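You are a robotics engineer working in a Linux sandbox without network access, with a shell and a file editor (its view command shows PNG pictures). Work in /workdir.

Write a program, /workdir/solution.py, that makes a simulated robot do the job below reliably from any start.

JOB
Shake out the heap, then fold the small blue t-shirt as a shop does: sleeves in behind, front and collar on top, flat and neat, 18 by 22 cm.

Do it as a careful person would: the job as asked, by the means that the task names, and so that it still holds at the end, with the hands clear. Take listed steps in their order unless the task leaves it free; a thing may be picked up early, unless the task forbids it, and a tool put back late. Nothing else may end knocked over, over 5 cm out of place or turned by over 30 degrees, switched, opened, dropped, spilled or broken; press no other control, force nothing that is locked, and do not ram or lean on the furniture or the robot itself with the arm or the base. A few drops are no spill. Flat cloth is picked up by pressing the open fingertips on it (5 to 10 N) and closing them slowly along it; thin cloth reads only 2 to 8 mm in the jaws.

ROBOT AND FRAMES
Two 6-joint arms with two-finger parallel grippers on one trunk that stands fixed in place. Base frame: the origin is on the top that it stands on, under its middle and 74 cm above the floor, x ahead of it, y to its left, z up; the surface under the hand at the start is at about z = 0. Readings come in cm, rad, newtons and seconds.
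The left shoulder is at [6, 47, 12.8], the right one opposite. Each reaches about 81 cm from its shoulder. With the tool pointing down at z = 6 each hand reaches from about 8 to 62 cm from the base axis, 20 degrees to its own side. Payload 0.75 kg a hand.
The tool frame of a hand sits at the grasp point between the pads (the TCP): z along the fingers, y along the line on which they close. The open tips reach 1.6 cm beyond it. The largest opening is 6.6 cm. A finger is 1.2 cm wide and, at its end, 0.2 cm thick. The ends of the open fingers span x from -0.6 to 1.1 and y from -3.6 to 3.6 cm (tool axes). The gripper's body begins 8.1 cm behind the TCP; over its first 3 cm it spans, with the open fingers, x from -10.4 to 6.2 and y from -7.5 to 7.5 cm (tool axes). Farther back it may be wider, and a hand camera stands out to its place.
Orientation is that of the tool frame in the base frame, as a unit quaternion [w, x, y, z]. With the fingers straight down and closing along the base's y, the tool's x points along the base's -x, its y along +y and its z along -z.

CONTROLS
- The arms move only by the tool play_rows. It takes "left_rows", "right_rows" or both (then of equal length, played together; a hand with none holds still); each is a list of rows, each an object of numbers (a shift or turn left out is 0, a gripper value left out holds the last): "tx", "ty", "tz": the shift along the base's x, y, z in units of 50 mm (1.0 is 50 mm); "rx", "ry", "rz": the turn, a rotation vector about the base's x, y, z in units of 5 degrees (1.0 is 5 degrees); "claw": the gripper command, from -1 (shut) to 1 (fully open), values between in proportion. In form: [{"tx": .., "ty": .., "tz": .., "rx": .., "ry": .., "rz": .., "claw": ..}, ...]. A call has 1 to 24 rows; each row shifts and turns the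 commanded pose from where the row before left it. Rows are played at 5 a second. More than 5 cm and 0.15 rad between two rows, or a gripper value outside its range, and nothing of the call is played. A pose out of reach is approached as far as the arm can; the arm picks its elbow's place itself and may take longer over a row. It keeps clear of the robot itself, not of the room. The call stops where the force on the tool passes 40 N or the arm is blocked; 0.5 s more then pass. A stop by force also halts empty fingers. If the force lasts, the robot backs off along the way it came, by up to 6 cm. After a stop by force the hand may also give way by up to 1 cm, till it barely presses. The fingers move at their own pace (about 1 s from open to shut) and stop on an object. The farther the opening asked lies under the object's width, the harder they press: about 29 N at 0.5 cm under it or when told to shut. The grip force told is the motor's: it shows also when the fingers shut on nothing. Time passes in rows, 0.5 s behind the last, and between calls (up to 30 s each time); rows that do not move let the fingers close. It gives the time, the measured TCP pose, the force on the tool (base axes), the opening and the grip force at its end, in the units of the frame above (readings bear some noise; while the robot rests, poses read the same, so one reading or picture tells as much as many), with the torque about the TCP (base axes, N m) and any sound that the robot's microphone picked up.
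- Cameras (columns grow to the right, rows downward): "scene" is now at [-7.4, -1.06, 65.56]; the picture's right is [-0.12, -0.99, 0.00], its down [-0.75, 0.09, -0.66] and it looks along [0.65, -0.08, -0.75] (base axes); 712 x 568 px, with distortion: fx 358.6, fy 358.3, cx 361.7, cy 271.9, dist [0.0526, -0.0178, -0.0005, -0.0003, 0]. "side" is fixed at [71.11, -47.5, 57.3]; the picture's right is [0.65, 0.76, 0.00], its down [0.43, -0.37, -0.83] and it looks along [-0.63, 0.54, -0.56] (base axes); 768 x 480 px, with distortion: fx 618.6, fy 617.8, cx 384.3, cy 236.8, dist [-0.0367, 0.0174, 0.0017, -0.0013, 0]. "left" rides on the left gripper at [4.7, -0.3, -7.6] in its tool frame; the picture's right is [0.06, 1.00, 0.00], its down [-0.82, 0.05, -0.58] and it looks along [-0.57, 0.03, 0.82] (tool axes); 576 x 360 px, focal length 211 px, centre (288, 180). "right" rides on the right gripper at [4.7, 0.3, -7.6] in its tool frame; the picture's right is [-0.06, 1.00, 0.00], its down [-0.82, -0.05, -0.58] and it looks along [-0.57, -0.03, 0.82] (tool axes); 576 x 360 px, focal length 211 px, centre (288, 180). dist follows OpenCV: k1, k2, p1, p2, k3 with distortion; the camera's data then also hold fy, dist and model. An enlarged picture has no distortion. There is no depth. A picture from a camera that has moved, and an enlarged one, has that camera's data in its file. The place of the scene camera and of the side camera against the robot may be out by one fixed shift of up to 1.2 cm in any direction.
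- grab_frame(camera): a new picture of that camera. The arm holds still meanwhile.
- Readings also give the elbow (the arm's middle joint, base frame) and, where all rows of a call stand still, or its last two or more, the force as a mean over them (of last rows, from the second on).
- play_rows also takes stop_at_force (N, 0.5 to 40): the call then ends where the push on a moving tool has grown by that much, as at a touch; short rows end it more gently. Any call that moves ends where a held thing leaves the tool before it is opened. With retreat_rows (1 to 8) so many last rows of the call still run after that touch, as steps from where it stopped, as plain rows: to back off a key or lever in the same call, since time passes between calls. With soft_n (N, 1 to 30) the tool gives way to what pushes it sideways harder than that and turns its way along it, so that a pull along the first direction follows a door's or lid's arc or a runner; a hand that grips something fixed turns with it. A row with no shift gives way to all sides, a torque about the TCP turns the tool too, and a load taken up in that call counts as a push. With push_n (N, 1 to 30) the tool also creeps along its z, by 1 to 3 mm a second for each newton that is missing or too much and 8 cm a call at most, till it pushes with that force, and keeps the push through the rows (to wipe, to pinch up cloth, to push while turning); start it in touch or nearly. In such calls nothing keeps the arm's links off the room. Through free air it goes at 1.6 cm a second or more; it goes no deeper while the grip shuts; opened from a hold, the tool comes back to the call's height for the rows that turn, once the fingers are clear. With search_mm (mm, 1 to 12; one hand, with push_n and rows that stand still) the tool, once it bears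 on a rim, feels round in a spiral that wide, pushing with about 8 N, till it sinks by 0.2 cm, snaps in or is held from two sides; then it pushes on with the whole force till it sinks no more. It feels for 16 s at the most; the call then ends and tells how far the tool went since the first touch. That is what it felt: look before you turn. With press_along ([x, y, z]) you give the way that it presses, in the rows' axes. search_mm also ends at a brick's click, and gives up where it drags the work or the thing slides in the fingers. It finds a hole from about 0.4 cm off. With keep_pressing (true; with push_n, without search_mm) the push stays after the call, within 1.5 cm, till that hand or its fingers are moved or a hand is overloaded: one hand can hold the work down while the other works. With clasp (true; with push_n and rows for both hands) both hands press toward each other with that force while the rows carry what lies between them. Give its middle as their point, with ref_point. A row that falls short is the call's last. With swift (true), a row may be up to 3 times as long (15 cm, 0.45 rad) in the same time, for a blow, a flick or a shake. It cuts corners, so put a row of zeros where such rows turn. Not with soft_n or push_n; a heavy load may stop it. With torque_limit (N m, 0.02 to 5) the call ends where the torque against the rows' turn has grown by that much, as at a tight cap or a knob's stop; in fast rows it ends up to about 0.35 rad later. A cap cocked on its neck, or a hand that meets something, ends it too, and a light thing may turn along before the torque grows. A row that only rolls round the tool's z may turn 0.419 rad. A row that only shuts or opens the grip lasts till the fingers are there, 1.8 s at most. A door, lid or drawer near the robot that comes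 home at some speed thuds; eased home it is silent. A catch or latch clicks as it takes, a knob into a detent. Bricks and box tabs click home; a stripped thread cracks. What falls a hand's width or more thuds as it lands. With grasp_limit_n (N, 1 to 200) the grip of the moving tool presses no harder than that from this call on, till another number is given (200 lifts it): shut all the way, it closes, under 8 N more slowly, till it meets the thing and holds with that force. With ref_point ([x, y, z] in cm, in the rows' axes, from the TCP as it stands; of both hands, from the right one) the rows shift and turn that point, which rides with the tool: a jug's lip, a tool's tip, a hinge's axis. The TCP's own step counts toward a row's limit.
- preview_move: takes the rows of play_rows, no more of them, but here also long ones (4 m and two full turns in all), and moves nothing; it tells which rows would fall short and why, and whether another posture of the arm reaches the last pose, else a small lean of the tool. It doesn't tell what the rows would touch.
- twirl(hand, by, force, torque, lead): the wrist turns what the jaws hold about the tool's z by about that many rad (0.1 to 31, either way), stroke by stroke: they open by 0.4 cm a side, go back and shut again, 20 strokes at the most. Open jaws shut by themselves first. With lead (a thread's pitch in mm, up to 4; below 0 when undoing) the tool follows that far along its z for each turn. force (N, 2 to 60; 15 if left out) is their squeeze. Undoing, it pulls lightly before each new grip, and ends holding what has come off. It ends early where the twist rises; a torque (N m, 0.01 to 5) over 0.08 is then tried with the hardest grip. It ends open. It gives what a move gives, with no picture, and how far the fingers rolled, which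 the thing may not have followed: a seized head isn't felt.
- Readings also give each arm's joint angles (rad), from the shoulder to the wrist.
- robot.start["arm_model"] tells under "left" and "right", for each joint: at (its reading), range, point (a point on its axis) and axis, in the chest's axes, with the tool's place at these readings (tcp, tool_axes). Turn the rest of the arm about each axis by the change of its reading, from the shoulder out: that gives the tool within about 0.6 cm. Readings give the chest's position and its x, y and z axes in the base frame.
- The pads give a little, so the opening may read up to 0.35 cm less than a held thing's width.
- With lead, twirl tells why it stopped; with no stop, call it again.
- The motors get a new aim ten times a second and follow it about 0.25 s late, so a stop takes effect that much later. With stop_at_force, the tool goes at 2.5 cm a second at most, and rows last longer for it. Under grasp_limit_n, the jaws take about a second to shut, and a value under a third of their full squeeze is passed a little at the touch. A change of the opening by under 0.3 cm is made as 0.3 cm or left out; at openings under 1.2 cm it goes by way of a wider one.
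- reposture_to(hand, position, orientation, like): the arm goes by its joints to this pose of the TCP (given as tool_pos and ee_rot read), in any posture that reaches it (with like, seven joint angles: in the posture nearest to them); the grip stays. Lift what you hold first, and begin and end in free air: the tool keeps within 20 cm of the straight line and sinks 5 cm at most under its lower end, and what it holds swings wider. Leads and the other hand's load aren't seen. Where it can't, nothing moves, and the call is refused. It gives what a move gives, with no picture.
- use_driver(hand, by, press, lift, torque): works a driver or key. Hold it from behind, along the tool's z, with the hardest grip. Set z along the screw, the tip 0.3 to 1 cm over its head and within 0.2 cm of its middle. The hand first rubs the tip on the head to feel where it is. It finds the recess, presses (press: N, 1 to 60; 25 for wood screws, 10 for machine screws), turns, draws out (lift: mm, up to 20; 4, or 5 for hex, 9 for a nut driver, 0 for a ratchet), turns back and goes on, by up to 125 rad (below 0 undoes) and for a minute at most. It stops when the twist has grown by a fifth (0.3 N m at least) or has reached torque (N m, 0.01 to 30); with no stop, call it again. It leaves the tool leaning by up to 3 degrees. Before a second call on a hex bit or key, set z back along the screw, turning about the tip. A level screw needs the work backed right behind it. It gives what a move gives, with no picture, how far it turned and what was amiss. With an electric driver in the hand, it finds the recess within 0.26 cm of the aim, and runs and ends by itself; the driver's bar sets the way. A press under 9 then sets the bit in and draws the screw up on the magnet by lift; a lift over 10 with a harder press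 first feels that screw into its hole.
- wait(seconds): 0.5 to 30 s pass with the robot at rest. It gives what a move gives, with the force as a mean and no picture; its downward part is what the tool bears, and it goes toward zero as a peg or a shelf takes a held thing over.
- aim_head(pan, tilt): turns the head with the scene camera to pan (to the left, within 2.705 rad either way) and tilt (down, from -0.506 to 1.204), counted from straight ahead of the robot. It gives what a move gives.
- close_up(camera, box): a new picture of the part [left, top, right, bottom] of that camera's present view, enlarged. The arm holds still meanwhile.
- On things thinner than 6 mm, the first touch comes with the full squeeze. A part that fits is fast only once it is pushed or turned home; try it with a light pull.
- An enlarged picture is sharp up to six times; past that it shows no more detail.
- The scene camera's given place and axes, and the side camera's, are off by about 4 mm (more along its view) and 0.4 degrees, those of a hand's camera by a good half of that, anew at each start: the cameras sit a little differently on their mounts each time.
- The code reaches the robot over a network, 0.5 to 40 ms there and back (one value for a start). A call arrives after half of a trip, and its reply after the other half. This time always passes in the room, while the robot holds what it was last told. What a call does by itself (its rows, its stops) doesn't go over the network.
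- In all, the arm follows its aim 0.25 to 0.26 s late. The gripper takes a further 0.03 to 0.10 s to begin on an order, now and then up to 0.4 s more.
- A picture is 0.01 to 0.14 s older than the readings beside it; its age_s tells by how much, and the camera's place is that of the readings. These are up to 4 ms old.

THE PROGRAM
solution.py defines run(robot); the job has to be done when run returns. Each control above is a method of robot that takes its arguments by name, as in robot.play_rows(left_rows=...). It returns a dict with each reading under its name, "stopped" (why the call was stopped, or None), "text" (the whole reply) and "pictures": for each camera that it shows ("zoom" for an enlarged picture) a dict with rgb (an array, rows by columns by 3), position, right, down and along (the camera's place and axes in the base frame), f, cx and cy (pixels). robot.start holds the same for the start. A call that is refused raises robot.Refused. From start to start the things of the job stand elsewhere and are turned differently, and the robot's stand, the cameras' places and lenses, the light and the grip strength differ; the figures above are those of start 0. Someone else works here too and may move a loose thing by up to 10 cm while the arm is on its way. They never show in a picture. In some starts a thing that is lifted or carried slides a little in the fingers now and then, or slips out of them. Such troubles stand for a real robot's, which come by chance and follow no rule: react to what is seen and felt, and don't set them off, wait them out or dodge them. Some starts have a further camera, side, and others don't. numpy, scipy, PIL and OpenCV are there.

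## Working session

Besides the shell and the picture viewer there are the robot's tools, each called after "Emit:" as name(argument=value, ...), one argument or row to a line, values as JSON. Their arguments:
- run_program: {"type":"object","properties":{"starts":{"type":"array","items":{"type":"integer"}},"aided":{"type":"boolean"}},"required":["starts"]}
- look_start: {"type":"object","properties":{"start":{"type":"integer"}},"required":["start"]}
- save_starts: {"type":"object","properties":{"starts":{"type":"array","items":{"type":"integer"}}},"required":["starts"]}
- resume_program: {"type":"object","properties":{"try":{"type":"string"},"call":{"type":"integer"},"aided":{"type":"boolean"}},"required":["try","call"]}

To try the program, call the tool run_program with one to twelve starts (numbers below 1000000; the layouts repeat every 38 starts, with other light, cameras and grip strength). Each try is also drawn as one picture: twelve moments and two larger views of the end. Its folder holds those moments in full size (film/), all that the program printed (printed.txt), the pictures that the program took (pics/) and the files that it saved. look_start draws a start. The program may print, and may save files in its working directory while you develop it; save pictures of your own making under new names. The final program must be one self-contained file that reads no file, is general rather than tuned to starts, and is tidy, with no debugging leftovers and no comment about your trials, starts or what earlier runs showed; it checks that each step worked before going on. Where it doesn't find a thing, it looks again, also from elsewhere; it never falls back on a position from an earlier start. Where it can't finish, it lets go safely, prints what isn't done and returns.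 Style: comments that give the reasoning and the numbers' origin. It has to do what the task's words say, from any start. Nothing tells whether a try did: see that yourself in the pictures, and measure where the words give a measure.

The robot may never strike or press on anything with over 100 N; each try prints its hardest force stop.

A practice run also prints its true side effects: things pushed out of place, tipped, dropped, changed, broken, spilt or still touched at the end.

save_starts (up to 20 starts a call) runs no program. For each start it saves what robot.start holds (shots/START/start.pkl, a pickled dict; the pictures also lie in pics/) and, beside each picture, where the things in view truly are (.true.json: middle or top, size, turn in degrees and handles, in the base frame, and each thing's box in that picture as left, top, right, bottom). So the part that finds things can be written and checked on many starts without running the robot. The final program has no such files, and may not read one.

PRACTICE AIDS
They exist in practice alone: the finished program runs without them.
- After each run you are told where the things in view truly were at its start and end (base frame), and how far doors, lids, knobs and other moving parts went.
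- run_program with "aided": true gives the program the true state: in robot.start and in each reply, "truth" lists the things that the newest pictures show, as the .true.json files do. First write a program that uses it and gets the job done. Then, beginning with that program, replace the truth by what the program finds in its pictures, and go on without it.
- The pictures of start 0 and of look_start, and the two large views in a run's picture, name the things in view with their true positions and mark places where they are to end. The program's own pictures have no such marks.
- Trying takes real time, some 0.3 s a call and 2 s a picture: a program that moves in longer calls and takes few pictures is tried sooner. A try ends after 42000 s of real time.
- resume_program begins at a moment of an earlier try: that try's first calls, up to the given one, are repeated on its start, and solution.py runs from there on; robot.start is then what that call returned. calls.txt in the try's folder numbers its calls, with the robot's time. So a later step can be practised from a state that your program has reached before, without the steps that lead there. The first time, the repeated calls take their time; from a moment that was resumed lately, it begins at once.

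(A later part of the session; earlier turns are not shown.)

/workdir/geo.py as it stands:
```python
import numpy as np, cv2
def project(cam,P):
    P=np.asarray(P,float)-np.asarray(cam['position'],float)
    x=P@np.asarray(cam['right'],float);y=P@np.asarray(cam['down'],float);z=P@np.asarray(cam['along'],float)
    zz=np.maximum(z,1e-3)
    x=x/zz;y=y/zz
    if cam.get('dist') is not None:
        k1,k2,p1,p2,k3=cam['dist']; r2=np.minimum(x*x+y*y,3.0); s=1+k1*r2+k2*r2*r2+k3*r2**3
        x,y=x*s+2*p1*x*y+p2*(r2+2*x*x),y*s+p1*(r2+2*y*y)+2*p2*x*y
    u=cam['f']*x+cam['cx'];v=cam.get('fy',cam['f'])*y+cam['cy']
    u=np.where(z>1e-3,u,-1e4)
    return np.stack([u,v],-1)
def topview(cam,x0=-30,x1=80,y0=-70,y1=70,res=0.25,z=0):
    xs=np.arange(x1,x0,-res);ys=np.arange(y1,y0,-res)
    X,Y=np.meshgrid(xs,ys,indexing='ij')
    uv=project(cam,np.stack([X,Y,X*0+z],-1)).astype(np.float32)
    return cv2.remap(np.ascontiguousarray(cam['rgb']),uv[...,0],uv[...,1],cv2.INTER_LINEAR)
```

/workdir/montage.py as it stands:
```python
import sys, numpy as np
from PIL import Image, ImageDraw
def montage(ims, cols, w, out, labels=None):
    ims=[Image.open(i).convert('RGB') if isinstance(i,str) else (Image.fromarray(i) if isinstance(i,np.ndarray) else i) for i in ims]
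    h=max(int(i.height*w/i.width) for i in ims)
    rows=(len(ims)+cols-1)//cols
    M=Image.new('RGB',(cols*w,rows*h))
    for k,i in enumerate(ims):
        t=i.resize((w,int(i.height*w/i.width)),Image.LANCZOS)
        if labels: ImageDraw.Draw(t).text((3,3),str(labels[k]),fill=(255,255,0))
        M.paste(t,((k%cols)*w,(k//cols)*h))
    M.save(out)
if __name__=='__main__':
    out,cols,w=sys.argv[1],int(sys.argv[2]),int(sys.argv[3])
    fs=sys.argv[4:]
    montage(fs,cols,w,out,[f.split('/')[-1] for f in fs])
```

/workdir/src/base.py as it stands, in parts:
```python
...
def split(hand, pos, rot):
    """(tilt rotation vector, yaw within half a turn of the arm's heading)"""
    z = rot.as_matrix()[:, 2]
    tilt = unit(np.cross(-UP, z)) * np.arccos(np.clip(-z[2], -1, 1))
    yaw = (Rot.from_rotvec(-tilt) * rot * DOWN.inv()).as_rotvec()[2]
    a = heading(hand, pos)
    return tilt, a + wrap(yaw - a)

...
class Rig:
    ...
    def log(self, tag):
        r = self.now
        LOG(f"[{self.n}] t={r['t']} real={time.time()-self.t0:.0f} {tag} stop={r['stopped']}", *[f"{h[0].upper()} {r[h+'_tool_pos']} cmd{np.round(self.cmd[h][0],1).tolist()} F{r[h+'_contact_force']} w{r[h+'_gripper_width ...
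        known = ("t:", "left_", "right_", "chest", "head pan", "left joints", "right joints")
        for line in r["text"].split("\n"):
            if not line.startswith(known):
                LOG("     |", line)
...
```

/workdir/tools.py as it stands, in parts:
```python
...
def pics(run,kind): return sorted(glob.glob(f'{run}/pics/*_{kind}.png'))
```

View /workdir/v/a.png

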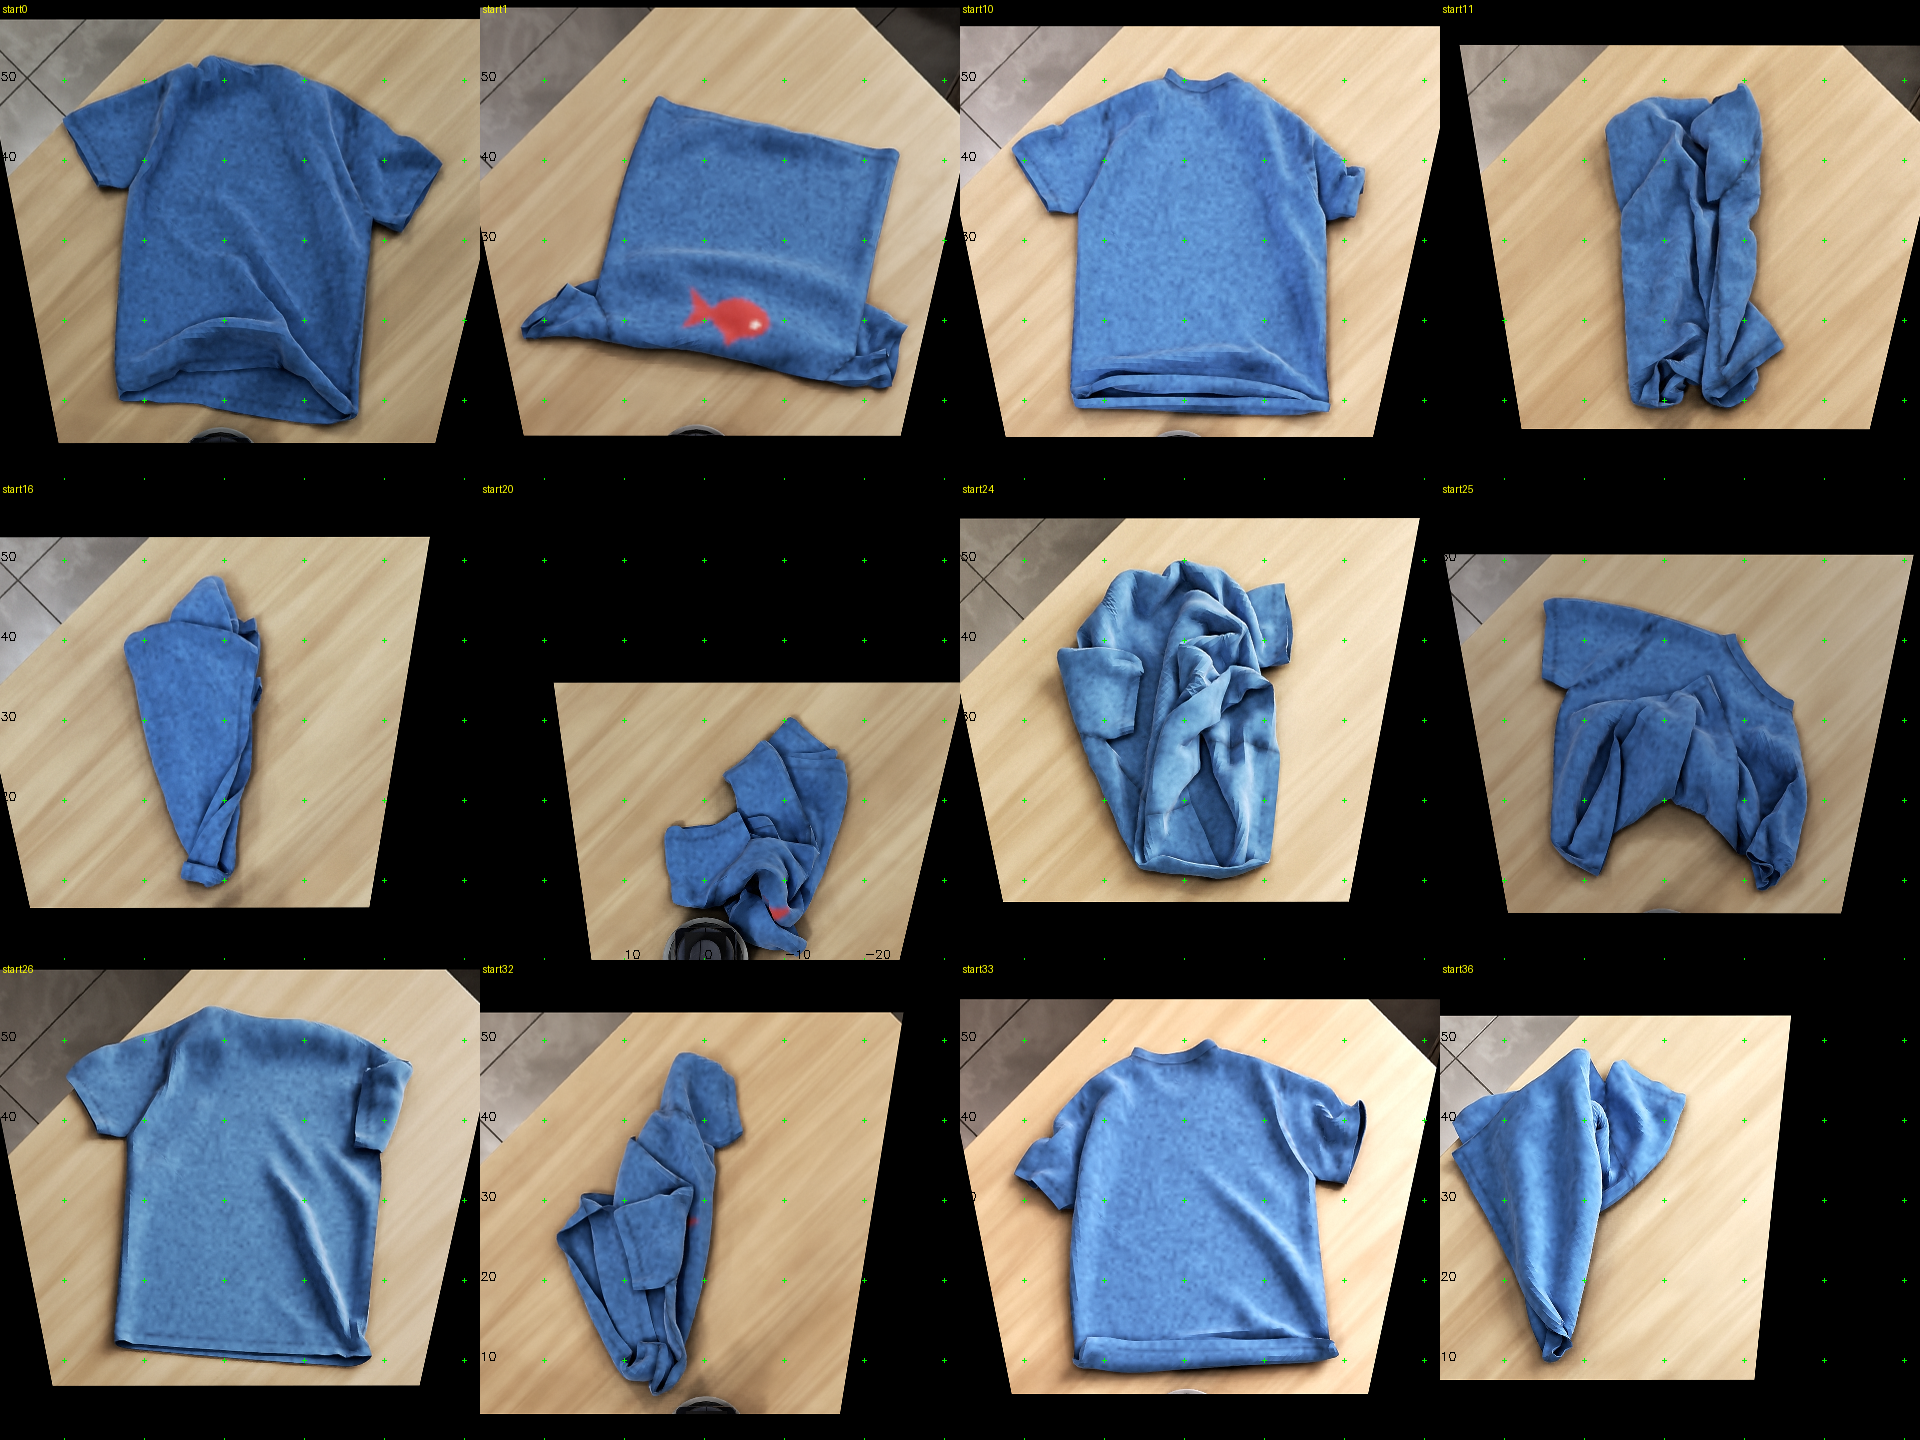

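```bash
cd /workdir; python3 - <<'E'
import glob,re,ast
pat=re.compile(r'([LR]) (\[[^\]]*\]) cmd(\[[^\]]*\]) F(\[[^\]]*\]) w([\d.\-]+) g([\d.\-]+)')
for r in sorted(glob.glob('runs/007*')):
    L=open(r+'/log.txt').read().split('\n')
    print(r[9:],L[0])
    rows=[l for l in L if ' t=' in l]
    for i,l in enumerate(rows):
        if ' close ' in l:
            d,c,n=[pat.findall(x) for x in (rows[i-1],l,rows[i+1])]
            t=[float(re.search(r't=([\d.]+)',x).group(1)) for x in (rows[i-1],l)]
            s=f"  {l.split()[0]:5s} dt{t[1]-t[0]:.1f}"
            for k in (0,1):
                p,cm,F=[ast.literal_eval(d[k][j]) for j in (1,2,3)]
                p2,F2=ast.literal_eval(c[k][1]),ast.literal_eval(c[k][3])
                s+=f" | {d[k][0]} e({p[0]-cm[0]:+.1f},{p[1]-cm[1]:+.1f}) z{p[2]:.1f} F{F[2]:4.1f} -> z{p2[2]:.1f} F{F2[2]:4.1f} w{c[k][4]} g{c[k][5]} -> w{n[k][4]} g{n[k][5]}"
            print(s)
E
```

```text
start0 variant 0 shake 0 push 0 opening 3.0 a 8.0
  [9]   dt5.6 | L e(-0.2,+0.4) z2.2 F 1.4 -> z2.0 F 1.3 w0.32 g10.7 -> w0.34 g11.5 | R e(+0.1,-0.3) z2.0 F14.8 -> z2.0 F11.1 w0.62 g17.4 -> w0.67 g18.6
  [24]  dt1.8 | L e(+0.4,+1.6) z1.9 F13.8 -> z1.8 F10.4 w0.16 g28.7 -> w0.16 g29.2 | R e(-2.1,-0.1) z2.2 F 2.2 -> z2.0 F 3.4 w0.19 g29.7 -> w0.19 g29.3
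  [37]  dt1.4 | L e(+0.4,+1.8) z1.7 F16.1 -> z1.2 F 1.1 w0.0 g21.8 -> w0.0 g22.1 | R e(-2.0,-0.2) z1.9 F 3.5 -> z1.7 F 8.6 w0.17 g28.3 -> w0.17 g28.7
  [50]  dt5.5 | L e(+0.8,+1.6) z1.8 F 8.1 -> z1.8 F 6.4 w0.28 g5.7 -> w0.19 g3.5 | R e(-2.0,-0.2) z2.1 F 2.1 -> z1.9 F 2.2 w0.26 g9.2 -> w0.26 g9.9
  [63]  dt1.4 | L e(+0.4,+0.8) z3.0 F 1.4 -> z2.8 F 1.6 w0.0 g21.8 -> w0.0 g22.0 | R e(+0.0,+0.1) z1.7 F 1.6 -> z1.5 F 5.9 w0.24 g28.9 -> w0.24 g29.5
start1 variant 1 shake 1 push 0 opening 4.2 a 8.0
  [9]   dt1.9 | L e(-0.1,+0.0) z2.3 F 7.6 -> z2.2 F 6.7 w0.33 g30.3 -> w0.33 g30.3 | R e(+0.0,-0.2) z2.1 F 4.8 -> z2.1 F 5.5 w0.57 g21.9 -> w0.59 g21.4
  [24]  dt1.3 | L e(+0.8,+2.0) z2.0 F 1.6 -> z1.8 F 3.3 w0.0 g23.5 -> w0.0 g23.3 | R e(-2.0,-0.2) z2.7 F 0.9 -> z2.4 F 0.6 w0.0 g23.9 -> w0.0 g23.1
start10 variant 2 shake 0 push 1 opening 5.4 a 8.0
  [9]   dt2.6 | L e(-0.1,+0.3) z2.0 F 5.1 -> z1.9 F 3.6 w0.32 g21.5 -> w0.32 g22.6 | R e(-0.1,-0.2) z1.9 F 2.3 -> z1.7 F 6.2 w0.47 g21.8 -> w0.22 g22.0
  [24]  dt5.8 | L e(-0.3,+0.1) z2.0 F17.9 -> z2.0 F10.2 w0.45 g5.8 -> w0.34 g3.6 | R e(-1.2,-0.4) z2.2 F 1.2 -> z1.6 F 7.3 w0.4 g22.1 -> w0.38 g21.6
  [37]  dt5.7 | L e(-0.2,+0.0) z1.9 F 6.8 -> z1.9 F 8.9 w0.83 g4.6 -> w0.25 g19.0 | R e(-1.0,-0.5) z2.0 F 8.1 -> z2.0 F 9.1 w0.34 g22.3 -> w0.34 g22.4
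  [50]  dt2.3 | L e(-0.3,-0.0) z2.6 F17.4 -> z2.5 F 9.4 w0.32 g22.0 -> w0.32 g22.0 | R e(-1.0,-0.4) z1.6 F 4.0 -> z1.6 F 6.7 w0.29 g22.2 -> w0.27 g21.8
  [63]  dt5.7 | L e(-0.4,+0.3) z2.2 F17.5 -> z2.2 F 7.6 w0.49 g13.3 -> w0.41 g22.3 | R e(-0.8,-0.6) z1.6 F 2.1 -> z1.5 F 9.2 w0.65 g4.9 -> w0.23 g22.1
start11 variant 3 shake 1 push 1 opening 3.0 a 8.0
  [9]   dt2.0 | L e(-0.2,+0.2) z1.9 F 3.8 -> z1.9 F 6.8 w0.26 g31.9 -> w0.24 g31.8 | R e(+0.0,-0.0) z2.3 F 5.0 -> z2.1 F10.5 w0.73 g25.0 -> w0.68 g23.6
  [25]  dt5.8 | L e(-2.0,+0.2) z2.2 F 5.1 -> z2.0 F11.8 w0.37 g10.6 -> w0.35 g9.4 | R e(+0.6,-1.8) z2.0 F11.8 -> z1.9 F 9.0 w0.2 g32.4 -> w0.2 g31.6
start16 variant 4 shake 0 push 0 opening 4.2 a 7.0
  [9]   dt5.6 | L e(-0.1,+0.4) z2.2 F 1.5 -> z1.9 F 1.1 w0.35 g4.9 -> w0.0 g25.9 | R e(-0.0,-0.2) z2.1 F12.4 -> z2.1 F11.8 w0.61 g23.5 -> w0.59 g22.1
  [24]  dt1.9 | L e(-0.2,+0.7) z1.7 F13.6 -> z1.7 F13.7 w0.34 g33.0 -> w0.33 g32.8 | R e(-0.8,-0.3) z2.3 F 9.4 -> z2.1 F 7.1 w0.0 g25.5 -> w0.0 g25.8
start20 variant 5 shake 1 push 0 opening 5.4 a 7.0
  [9]   dt5.6 | L e(-0.1,+0.3) z2.1 F 6.4 -> z2.0 F 7.6 w0.47 g4.2 -> w0.0 g17.7 | R e(-0.0,-0.1) z1.8 F14.7 -> z1.7 F 5.7 w0.65 g15.8 -> w0.5 g13.2
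  [25]  dt2.5 | L e(+0.0,-0.2) z2.8 F14.6 -> z2.9 F13.2 w0.47 g21.7 -> w0.43 g21.9 | R e(-2.4,-0.1) z2.7 F 7.3 -> z2.6 F 7.5 w0.97 g21.7 -> w0.86 g20.2
start24 variant 6 shake 0 push 1 opening 3.0 a 7.0
  [9]   dt2.4 | L e(-0.2,+0.3) z2.0 F 3.4 -> z1.9 F 8.1 w0.34 g33.5 -> w0.36 g32.6 | R e(+0.0,-0.3) z1.9 F 6.0 -> z1.9 F 5.0 w0.42 g33.0 -> w0.5 g33.2
  [25]  dt2.3 | L e(+0.8,+2.7) z2.0 F 2.1 -> z1.8 F 9.0 w0.19 g33.2 -> w0.17 g32.7 | R e(-0.1,-0.4) z1.4 F 2.1 -> z1.1 F10.2 w0.29 g32.9 -> w0.29 g33.4
start25 variant 7 shake 1 push 1 opening 4.2 a 7.0
  [9]   dt2.0 | L e(-0.2,-0.0) z2.0 F 0.9 -> z1.7 F 0.0 w0.2 g30.7 -> w0.2 g30.7 | R e(+0.0,-0.1) z2.0 F 6.2 -> z1.9 F10.3 w0.65 g19.7 -> w0.48 g31.2
  [24]  dt1.8 | L e(+1.2,+1.7) z1.8 F 2.1 -> z1.5 F10.9 w0.2 g30.5 -> w0.2 g31.4 | R e(-1.6,-0.2) z2.4 F 2.4 -> z2.0 F11.5 w0.31 g31.1 -> w0.31 g31.0
start26 variant 10 shake 0 push 1 opening 4.2 a 6.0
  [9]   dt5.6 | L e(-0.1,+0.2) z2.1 F 4.1 -> z2.0 F 6.2 w0.4 g9.8 -> w0.4 g9.7 | R e(+0.1,-0.0) z2.4 F 7.2 -> z2.3 F11.4 w0.61 g18.4 -> w0.36 g12.2
  [24]  dt2.0 | L e(-0.0,+0.7) z2.0 F 9.8 -> z1.9 F11.6 w0.18 g26.6 -> w0.18 g26.9 | R e(-0.2,-0.1) z2.1 F 1.3 -> z1.8 F 9.9 w0.25 g27.1 -> w0.25 g27.5
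  [37]  dt5.8 | L e(-0.1,+0.5) z2.0 F13.0 -> z0.5 F 8.2 w0.22 g25.7 -> w0.22 g25.7 | R e(-0.0,+0.1) z2.1 F13.6 -> z2.1 F 7.8 w0.4 g7.1 -> w0.4 g6.5
  [50]  dt1.6 | L e(-0.3,+0.6) z1.8 F17.7 -> z1.8 F 8.1 w0.22 g26.6 -> w0.22 g26.5 | R e(-0.3,-0.2) z2.0 F 2.5 -> z1.9 F 8.8 w0.32 g26.9 -> w0.32 g27.2
  [63]  dt5.9 | L e(-0.3,+0.6) z2.7 F18.2 -> z2.7 F 9.2 w0.29 g27.1 -> w0.29 g26.6 | R e(-0.2,-0.3) z1.8 F11.6 -> z1.8 F 8.7 w0.0 g14.6 -> w0.0 g14.3
start32 variant 8 shake 0 push 0 opening 5.4 a 6.0
  [9]   dt5.7 | L e(-0.0,+0.2) z1.8 F 1.3 -> z1.5 F 5.8 w0.32 g4.6 -> w0.0 g25.9 | R e(+0.1,-0.2) z2.2 F 3.3 -> z2.0 F 6.0 w0.68 g10.9 -> w0.44 g32.7
  [24]  dt2.1 | L e(-2.1,+0.3) z2.6 F 7.7 -> z2.4 F 5.3 w0.62 g27.0 -> w0.6 g26.1 | R e(-1.4,-0.3) z2.4 F 1.3 -> z2.3 F 1.4 w0.0 g25.9 -> w0.0 g26.0
start33 variant 11 shake 1 push 1 opening 5.4 a 6.0
  [9]   dt5.7 | L e(-0.1,+0.1) z2.1 F 7.6 -> z2.0 F 7.6 w0.32 g32.6 -> w0.31 g32.9 | R e(-0.0,-0.2) z2.1 F 3.1 -> z2.0 F 7.3 w0.75 g5.5 -> w0.37 g32.8
  [24]  dt5.9 | L e(-2.0,+0.4) z2.2 F 1.4 -> z1.9 F 8.9 w0.36 g4.1 -> w0.24 g33.3 | R e(-0.4,-0.2) z2.3 F 2.3 -> z1.9 F 9.7 w0.27 g33.2 -> w0.27 g32.6
  [39]  dt5.9 | L e(-1.9,+0.2) z2.1 F 6.9 -> z2.1 F 8.6 w0.29 g32.8 -> w0.27 g32.7 | R e(-0.4,-0.1) z2.1 F15.9 -> z2.1 F 9.4 w0.51 g8.0 -> w0.48 g7.0
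  [52]  dt5.9 | L e(-1.8,+0.2) z2.2 F18.4 -> z2.2 F10.9 w0.27 g7.8 -> w0.26 g6.7 | R e(-0.6,-0.3) z2.1 F 1.6 -> z1.9 F 9.9 w0.24 g33.2 -> w0.24 g33.1
  [65]  dt2.1 | L e(-0.2,-0.4) z4.0 F 1.5 -> z2.9 F 1.6 w0.0 g25.7 -> w0.0 g25.9 | R e(-0.4,-0.2) z2.1 F17.2 -> z2.1 F 6.6 w0.2 g33.2 -> w0.2 g33.0
start36 variant 9 shake 1 push 0 opening 3.0 a 6.0
  [9]   dt5.6 | L e(+0.1,+0.3) z2.0 F 2.1 -> z1.9 F 2.4 w0.23 g31.7 -> w0.23 g32.2 | R e(+0.2,-0.1) z2.1 F 7.7 -> z2.0 F11.8 w0.48 g9.3 -> w0.46 g9.1
  [24]  dt1.5 | L e(-0.1,-0.0) z1.9 F17.2 -> z1.8 F14.2 w0.28 g32.4 -> w0.28 g31.7 | R e(-2.2,-0.2) z2.4 F 1.0 -> z2.2 F 1.0 w0.0 g24.7 -> w0.0 g24.2
```

```bash
cd /workdir; grep -h "t=" runs/006_start4/printed.txt | cut -c1-250 | head -40; sed -n 1,200p src/exp2.py | grep -n -A14 "stretch"
```

```text
[1] t=1.2 real=3 park stop=None L [30.29, 42.12, 26.04] cmd[30.0, 42.0, 26.0] F[3.4, 0.0, 1.6] w6.6 g0.1 R [30.03, -41.85, 25.94] cmd[30.0, -42.0, 26.0] F[2.9, 1.3, 1.7] w6.6 g0.1
[5] t=4.9 real=43 descend stop=None L [30.12, 42.04, 25.95] cmd[30.0, 42.0, 26.0] F[2.7, 0.1, 0.9] w6.6 g0.1 R [24.86, -25.35, 4.13] cmd[24.9, -25.3, 3.5] F[-0.5, 0.0, 4.0] w6.6 g0.1
[6] t=7.5 real=178 close stop=None L [30.1, 42.04, 25.94] cmd[30.0, 42.0, 26.0] F[2.5, 0.1, 1.9] w6.6 g0.2 R [24.82, -25.37, 3.99] cmd[24.9, -25.3, 3.5] F[1.1, 0.8, 3.8] w1.06 g21.1
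[7] t=11.7 real=323 lift stop=None L [30.05, 42.03, 25.93] cmd[30.0, 42.0, 26.0] F[2.7, 0.2, 0.6] w6.6 g0.0 R [26.48, 6.48, 53.47] cmd[26.0, 5.0, 56.0] F[0.4, -0.3, -2.2] w0.94 g17.9
[11] t=17.9 real=537 shake stop=None L [30.02, 42.03, 25.94] cmd[30.0, 42.0, 26.0] F[1.6, -0.3, 0.6] w6.6 g0.0 R [26.48, 5.34, 55.7] cmd[26.0, 5.0, 56.0] F[-2.5, -5.6, -7.9] w0.94 g19.0
[14] t=22.0 real=683 lay stop=None L [30.0, 42.03, 25.96] cmd[30.0, 42.0, 26.0] F[1.5, 0.3, 0.4] w6.6 g0.0 R [23.77, -30.04, 6.83] cmd[24.0, -30.0, 7.0] F[1.9, 3.5, -1.0] w0.94 g18.5
[18] t=27.0 real=844 descend stop=None L [24.3, -3.51, 2.22] cmd[24.3, -3.6, 1.0] F[1.1, 0.1, 17.9] w5.29 g0.0 R [23.75, -30.23, 6.78] cmd[24.0, -30.0, 7.0] F[1.8, 2.3, -0.4] w0.94 g18.6
[19] t=32.5 real=1063 close stop=None L [23.73, -3.78, 2.12] cmd[24.3, -3.6, 1.0] F[-2.4, 0.4, 10.2] w0.37 g6.4 R [23.72, -30.3, 6.75] cmd[24.0, -30.0, 7.0] F[1.6, 1.2, -0.4] w0.94 g18.4
[20] t=35.2 real=1159 release stop=None L [23.73, -3.79, 2.12] cmd[24.3, -3.6, 1.0] F[-1.5, 1.5, 11.4] w0.37 g6.3 R [29.7, -41.87, 25.96] cmd[30.0, -42.0, 26.0] F[-1.8, -0.8, -2.1] w6.55 g0.1
[21] t=38.7 real=1244 lift stop=None L [26.51, -5.99, 54.62] cmd[26.0, -5.0, 56.0] F[1.1, -3.4, 3.5] w0.35 g5.9 R [29.76, -42.0, 26.08] cmd[30.0, -42.0, 26.0] F[-2.4, -0.7, -1.8] w6.55 g0.1
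[25] t=45.4 real=1360 shake stop=None L [26.22, -5.56, 55.89] cmd[26.0, -5.0, 56.0] F[-2.3, 6.1, -6.7] w0.35 g5.7 R [29.82, -41.99, 26.16] cmd[30.0, -42.0, 26.0] F[-1.0, -0.1, -1.5] w6.55 g0.1
[28] t=49.6 real=1440 lay stop=None L [23.48, 30.05, 7.24] cmd[24.0, 30.0, 7.0] F[2.0, -2.2, -0.6] w0.35 g6.0 R [29.84, -41.99, 26.18] cmd[30.0, -42.0, 26.0] F[-1.6, -0.2, -0.4] w6.55 g0.0
[32] t=53.9 real=1529 descend stop=None L [23.42, 30.25, 7.19] cmd[24.0, 30.0, 7.0] F[1.4, -3.0, 0.1] w0.35 g5.8 R [22.3, -13.18, 2.07] cmd[22.3, -13.1, 1.0] F[-0.5, -2.4, 17.4] w5.22 g0.0
[33] t=55.8 real=1616 close stop=None L [23.42, 30.27, 7.18] cmd[24.0, 30.0, 7.0] F[2.1, -2.2, -0.7] w0.35 g5.6 R [22.16, -12.97, 2.02] cmd[22.3, -13.1, 1.0] F[-1.1, 0.6, 15.0] w0.51 g22.4
[34] t=58.8 real=1714 lift both stop=None L [29.96, 19.61, 45.46] cmd[30.0, 19.8, 45.0] F[-3.3, 3.0, -7.5] w0.35 g5.9 R [29.94, -19.76, 44.98] cmd[30.0, -19.8, 45.0] F[-2.5, -3.2, -6.5] w0.46 g22.2
[38] t=63.3 real=1831 lay both stop=None L [14.07, 19.76, 4.54] cmd[14.0, 19.8, 4.0] F[-0.4, -0.3, 2.0] w0.35 g5.2 R [13.78, -19.7, 4.48] cmd[14.0, -19.8, 4.0] F[0.7, 0.2, 2.2] w0.46 g22.3
[39] t=67.0 real=1872 release stop=None L [29.52, 41.86, 26.25] cmd[30.0, 42.0, 26.0] F[-3.4, 0.6, -3.0] w6.6 g0.1 R [29.69, -41.9, 25.8] cmd[30.0, -42.0, 26.0] F[-1.3, -2.2, -2.4] w6.6 g0.0
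```

```bash
cd /workdir; python3 - <<'E'
from tools import *
ims=[];lab=[]
for r,idx in [('007_start26',[0,2,3,4,5]),('007_start33',[0,2,3,5]),('007_start0',[0,2,5])]:
    for h in('left','right'):
        ps=pics('runs/'+r,h)[1:]
        print(r,[p[-14:] for p in ps])
for r,names in [('007_start26',['006_left','007_right','023_left','024_right','038_left','039_right','065_left','066_right']),('007_start0',['006_left','023_left','024_right','038_left']),('007_start36',['006_left','007_right','023_left','024_right'])]:
    for n in names:
        f=glob.glob(f'runs/{r}/pics/{n}.png')
        if f: ims.append(f[0]); lab.append(r[9:]+n)
montage(ims,4,480,'v/a.png',lab)
E
cat runs/007_start26/pics/023_left.json
```

```text
007_start26 ['s/006_left.png', 's/012_left.png', 's/023_left.png', 's/028_left.png', 's/037_left.png', 's/051_left.png', 's/065_left.png']
007_start26 ['/007_right.png', '/013_right.png', '/024_right.png', '/029_right.png', '/038_right.png', '/052_right.png', '/066_right.png']
007_start33 ['s/006_left.png', 's/012_left.png', 's/023_left.png', 's/029_left.png', 's/040_left.png', 's/054_left.png', 's/069_left.png']
007_start33 ['/007_right.png', '/013_right.png', '/024_right.png', '/030_right.png', '/041_right.png', '/055_right.png', '/070_right.png']
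007_start0 ['s/006_left.png', 's/012_left.png', 's/023_left.png', 's/028_left.png', 's/037_left.png', 's/050_left.png', 's/064_left.png']
007_start0 ['/007_right.png', '/013_right.png', '/024_right.png', '/029_right.png', '/038_right.png', '/051_right.png', '/065_right.png']
{"position": [47.46, 11.68, 9.49], "right": [0.9989, -0.0481, -0.0043], "down": [-0.0364, -0.8095, 0.5861], "along": [-0.0317, -0.5852, -0.8102], "f": 211.2, "cx": 288.0, "cy": 180.0, "age_s": 0.016}
```

View /workdir/v/a.png

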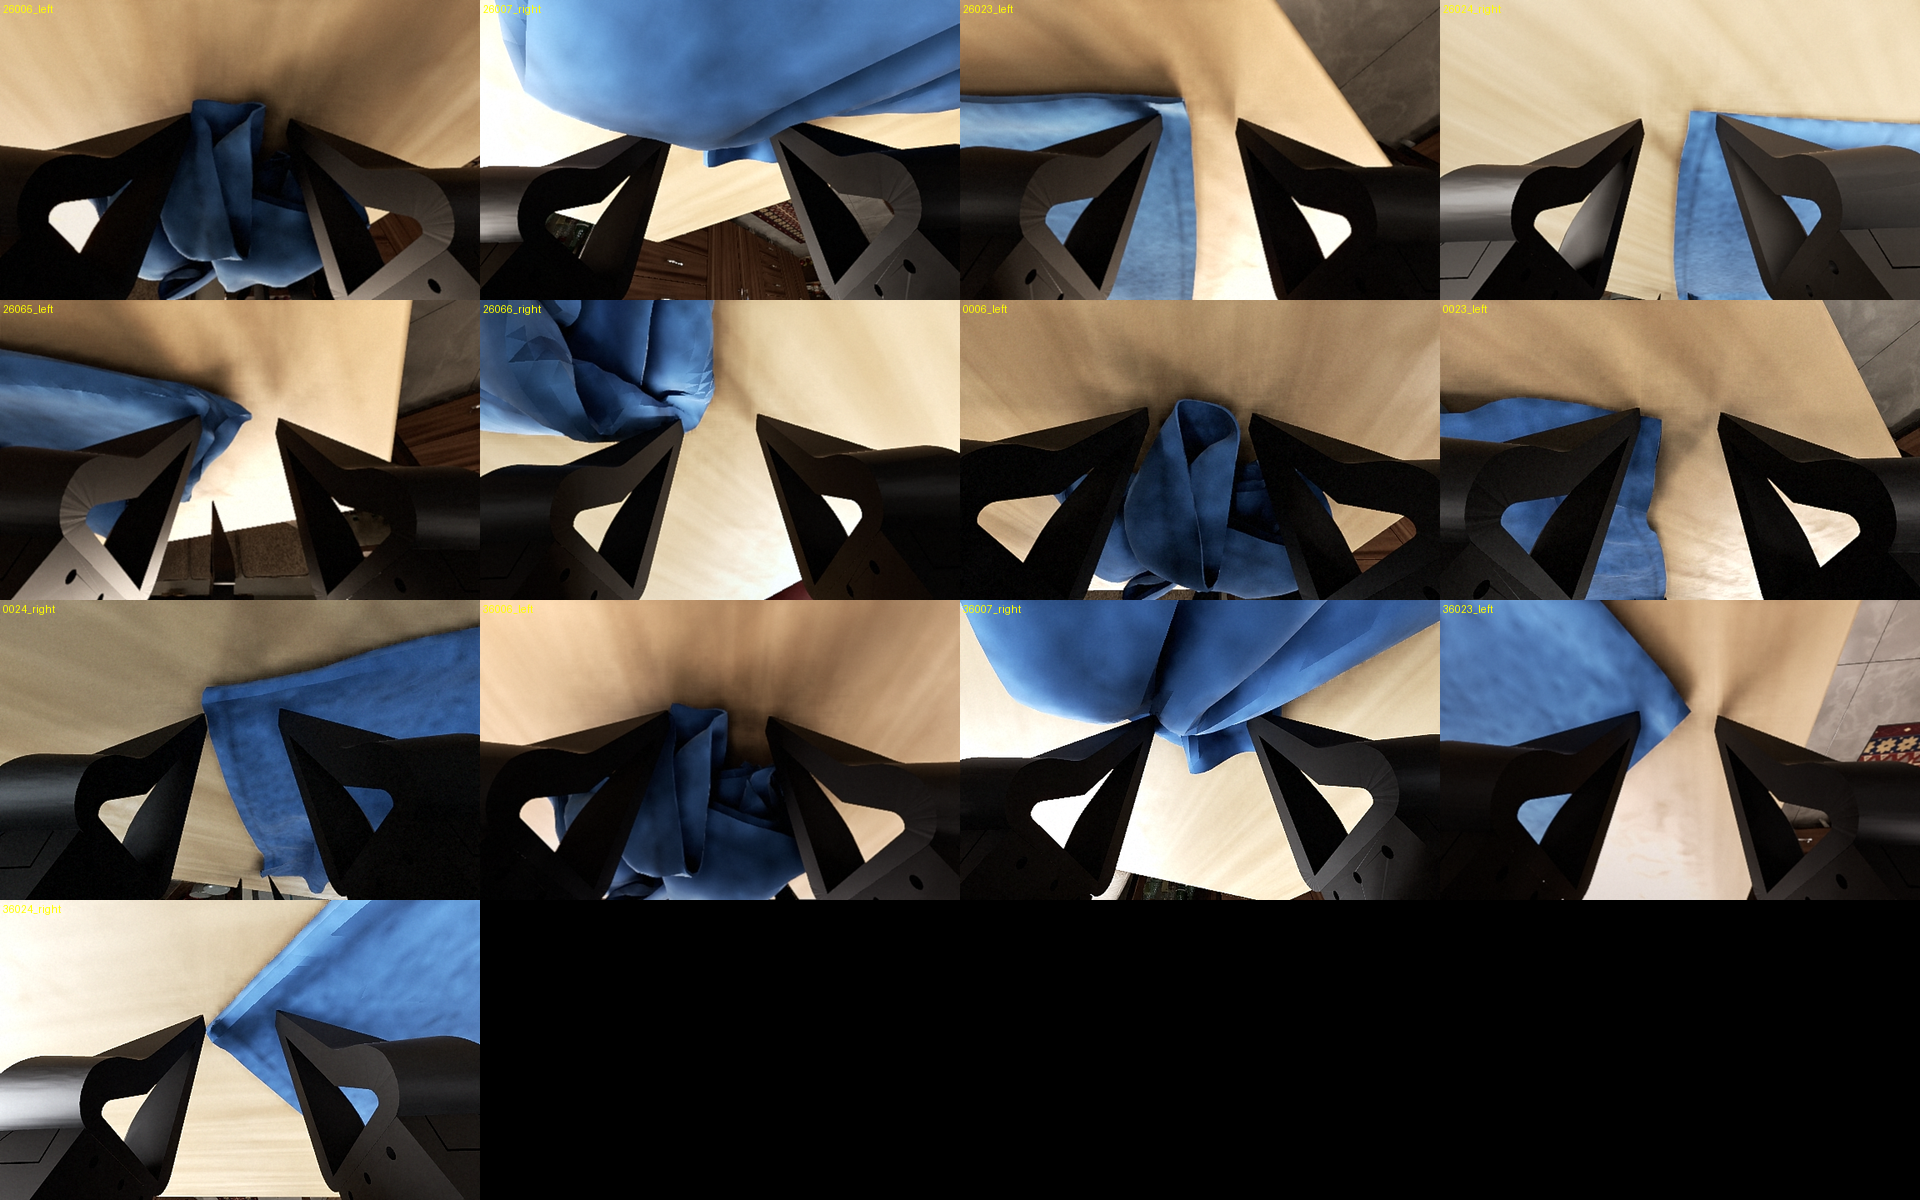

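```bash
cd /workdir; grep -h -B1 -E "leant|robot's body|stretched" runs/007*/log.txt | cut -c1-290 | grep -v '^--' | head -40
python3 - <<'E'
from tools import *
r='runs/007_start26/pics/'
ims=sorted(glob.glob(r+'*_scene.png'))
sel=[i for i in ims if i[-13:-10] in('014','030','046','060','074')]+sorted(glob.glob(r+'*_side.png'))[1:5]
print([i[-14:] for i in ims])
montage(sel,3,640,'v/a.png',[s[-14:] for s in sel])
E
```

```text
[14] t=17.1 real=1122 shake stop=None L [39.08, 16.69, 39.92] cmd[44.0, 18.0, 38.0] F[-0.1, -11.9, -0.9] w0.32 g11.6 R [41.47, -20.64, 39.05] cmd[44.0, -22.0, 38.0] F[-2.7, 9.6, -1.6] w0.65 g17.8
     | left hand out of reach, approached as far as the arm can: row 2 (row 2: the arm is stretched; short by 4.4 cm and 0.0 rad)
[46] t=59.7 real=2154 descend stop=None L [10.06, -14.5, 1.8] cmd[9.3, -16.1, 1.1] F[-0.6, 3.8, 8.1] w3.01 g0.1 R [37.25, -25.91, 2.14] cmd[39.2, -25.7, 1.3] F[0.8, 0.3, 2.1] w2.98 g0.1
     | the left forearm leant on something, up to 8 N
[50] t=65.2 real=2239 close stop=None L [10.19, -14.63, 1.8] cmd[9.3, -16.1, 1.1] F[0.1, 4.4, 6.4] w0.28 g5.7 R [37.11, -25.89, 1.94] cmd[39.2, -25.7, 1.3] F[-1.9, -0.5, 2.2] w0.26 g9.2
     | the left forearm leant on something, up to 4 N
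[51] t=67.2 real=2272 fold up stop=None L [10.15, -9.05, 3.76] cmd[9.6, -11.0, 6.4] F[-0.9, -7.4, 0.1] w0.19 g3.5 R [37.89, -13.91, 11.54] cmd[40.1, -13.2, 11.2] F[-2.9, -4.3, -1.5] w0.26 g9.9
     | the left forearm leant on something, up to 4 N
[54] t=69.0 real=2304 fold down stop=None L [11.03, -5.43, 4.08] cmd[10.0, -6.0, 3.0] F[3.0, -14.0, 3.7] w0.19 g3.8 R [38.85, -2.17, 6.44] cmd[41.0, -0.8, 3.0] F[-2.4, -2.3, -0.2] w0.26 g9.2
     | left hand out of reach, approached as far as the arm can: row 5 (row 5: the arm would meet the robot's body; short by 0.7 cm and 0.0 rad)
[68] t=90.6 real=2543 fold down stop=None L [10.9, 10.79, 7.82] cmd[9.9, 10.1, 4.7] F[0.4, -0.5, 2.2] w0.0 g21.9 R [9.44, -3.9, 6.13] cmd[8.9, -3.8, 4.7] F[0.4, -3.8, -0.7] w0.23 g28.3
     | right hand out of reach, approached as far as the arm can: row 14 (row 14: the arm would meet the robot's body; short by 0.1 cm and 0.122 rad)
[69] t=91.3 real=2555 fold down stop=None L [10.87, 10.81, 7.73] cmd[9.9, 10.1, 4.5] F[1.3, 0.4, 1.8] w0.0 g22.2 R [9.44, -3.88, 6.14] cmd[8.9, -3.8, 4.5] F[-0.5, -4.3, 0.0] w0.23 g29.4
     | right hand out of reach, approached as far as the arm can: row 1 (row 1: the arm would meet the robot's body; short by 0.1 cm and 0.122 rad)
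[14] t=12.4 real=1018 shake stop=None L [40.28, 16.19, 38.46] cmd[44.0, 18.0, 38.0] F[-3.5, -11.3, -3.5] w0.33 g29.7 R [41.52, -20.26, 38.52] cmd[44.0, -22.0, 38.0] F[-3.0, 12.9, -3.2] w0.55 g21.5
     | left hand out of reach, approached as far as the arm can: row 2 (row 2: the arm is stretched; short by 3.0 cm and 0.0 rad)
[29] t=28.3 real=1583 shake stop=None L [42.61, 13.3, 43.63] cmd[44.0, 11.8, 43.0] F[-2.5, 1.6, -2.3] w0.0 g23.2 R [41.8, -15.75, 43.86] cmd[44.0, -15.8, 43.0] F[-2.0, -2.2, -3.8] w0.0 g23.5
     | left hand out of reach, approached as far as the arm can: row 2 (row 2: the arm is stretched; short by 2.2 cm and 0.0 rad)
[30] t=37.9 real=1956 shake stop=None L [42.18, 1.4, 42.19] cmd[44.0, 1.3, 43.0] F[-3.7, 3.6, -5.0] w0.35 g10.2 R [43.37, -7.6, 42.88] cmd[44.0, -5.3, 43.0] F[-3.4, -1.8, -1.9] w0.2 g32.4
     | right hand out of reach, approached as far as the arm can: row 2 (row 2: the arm is stretched; short by 0.7 cm and 0.0 rad)
[32] t=43.1 real=2072 lay stop=None L [9.74, 1.59, 3.34] cmd[11.0, 1.3, 3.0] F[0.4, -0.3, 1.3] w0.35 g9.3 R [11.19, -7.3, 3.51] cmd[11.0, -5.3, 3.0] F[0.0, 0.8, 1.6] w0.2 g31.9
     | left hand out of reach, approached as far as the arm can: row 23 (row 23: the arm would meet the robot's body; short by 0.8 cm and 0.0 rad)
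[30] t=39.3 real=2108 shake stop=None L [41.28, 2.04, 43.35] cmd[44.0, 2.2, 43.0] F[-1.6, 0.8, -1.6] w0.43 g21.7 R [41.27, -6.11, 43.36] cmd[44.0, -6.2, 43.0] F[-5.2, -2.8, -4.7] w0.86 g20.2
     | left hand out of reach, approached as far as the arm can: row 2 (row 2: the arm is stretched; short by 3.1 cm and 0.0 rad)
[14] t=14.2 real=788 shake stop=None L [40.3, 15.77, 38.47] cmd[44.0, 18.0, 38.0] F[-2.7, -16.3, -4.2] w0.36 g32.6 R [42.78, -19.76, 37.65] cmd[44.0, -22.0, 38.0] F[-4.1, 14.7, -4.4] w0.44 g32.6
     | left hand out of reach, approached as far as the arm can: row 2 (row 2: the arm is stretched; short by 2.7 cm and 0.0 rad)
[14] t=13.0 real=936 shake stop=None L [40.25, 16.41, 38.82] cmd[44.0, 18.0, 38.0] F[-4.7, -10.9, -3.4] w0.2 g30.6 R [41.26, -20.15, 38.58] cmd[44.0, -22.0, 38.0] F[-2.3, 11.6, -2.5] w0.48 g30.6
     | left hand out of reach, approached as far as the arm can: row 2 (row 2: the arm is stretched; short by 2.6 cm and 0.0 rad)
[29] t=32.9 real=1938 shake stop=None L [45.13, 9.46, 43.5] cmd[44.0, 8.1, 43.0] F[-1.5, 1.8, -2.5] w0.2 g30.9 R [42.14, -11.98, 42.11] cmd[44.0, -12.1, 43.0] F[-4.3, -3.2, -7.7] w0.31 g30.9
     | left hand out of reach, approached as far as the arm can: row 4 (row 4: the arm is stretched; short by 0.7 cm and 0.0 rad)
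[14] t=16.8 real=1094 shake stop=None L [42.02, 18.01, 38.55] cmd[44.0, 18.0, 38.0] F[-2.3, 0.9, -0.4] w0.31 g32.9 R [43.39, -22.04, 38.12] cmd[44.0, -22.0, 38.0] F[-2.8, -0.7, -3.2] w0.37 g33.3
     | left hand out of reach, approached as far as the arm can: row 2 (row 2: the arm is stretched; short by 1.9 cm and 0.0 rad)
[71] t=103.8 real=3059 fold down stop=None L [8.18, 2.65, 6.84] cmd[7.8, 3.2, 4.5] F[0.6, -1.4, 1.8] w0.0 g25.1 R [8.56, -10.5, 5.28] cmd[9.2, -10.2, 4.5] F[0.8, -0.3, 1.3] w0.2 g33.1
     | left hand out of reach, approached as far as the arm can: row 2 (row 2: the arm would meet the robot's body; short by 1.7 cm and 0.017 rad)
[14] t=17.8 real=1071 shake stop=None L [41.13, 17.81, 38.82] cmd[44.0, 18.0, 38.0] F[-2.6, 3.1, -2.5] w0.23 g32.0 R [41.84, -21.71, 38.7] cmd[44.0, -22.0, 38.0] F[-1.5, -1.1, -2.1] w0.46 g8.2
     | left hand out of reach, approached as far as the arm can: row 2 (row 2: the arm is stretched; short by 3.1 cm and 0.0 rad)
[29] t=35.0 real=1810 shake stop=None L [43.4, 12.48, 42.22] cmd[44.0, 12.4, 43.0] F[-1.8, 1.6, -2.3] w0.28 g32.1 R [42.03, -16.59, 43.55] cmd[44.0, -16.4, 43.0] F[-4.5, -3.0, -6.2] w0.0 g24.7
     | left hand out of reach, approached as far as the arm can: row 4 (row 4: the arm is stretched; short by 1.0 cm and 0.0 rad)
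['/000_scene.png', '/003_scene.png', '/008_scene.png', '/014_scene.png', '/016_scene.png', '/020_scene.png', '/025_scene.png', '/030_scene.png', '/034_scene.png', '/039_scene.png', '/043_scene.png', '/046_scene.png', '/048_scene.png', '/053_scene.png', '/056_scene.png', '/059_scene.png', '/062_scene.png', '/067_scene.png', '/071_scene.png', '/074_scene.png', '/076_scene.png']
```

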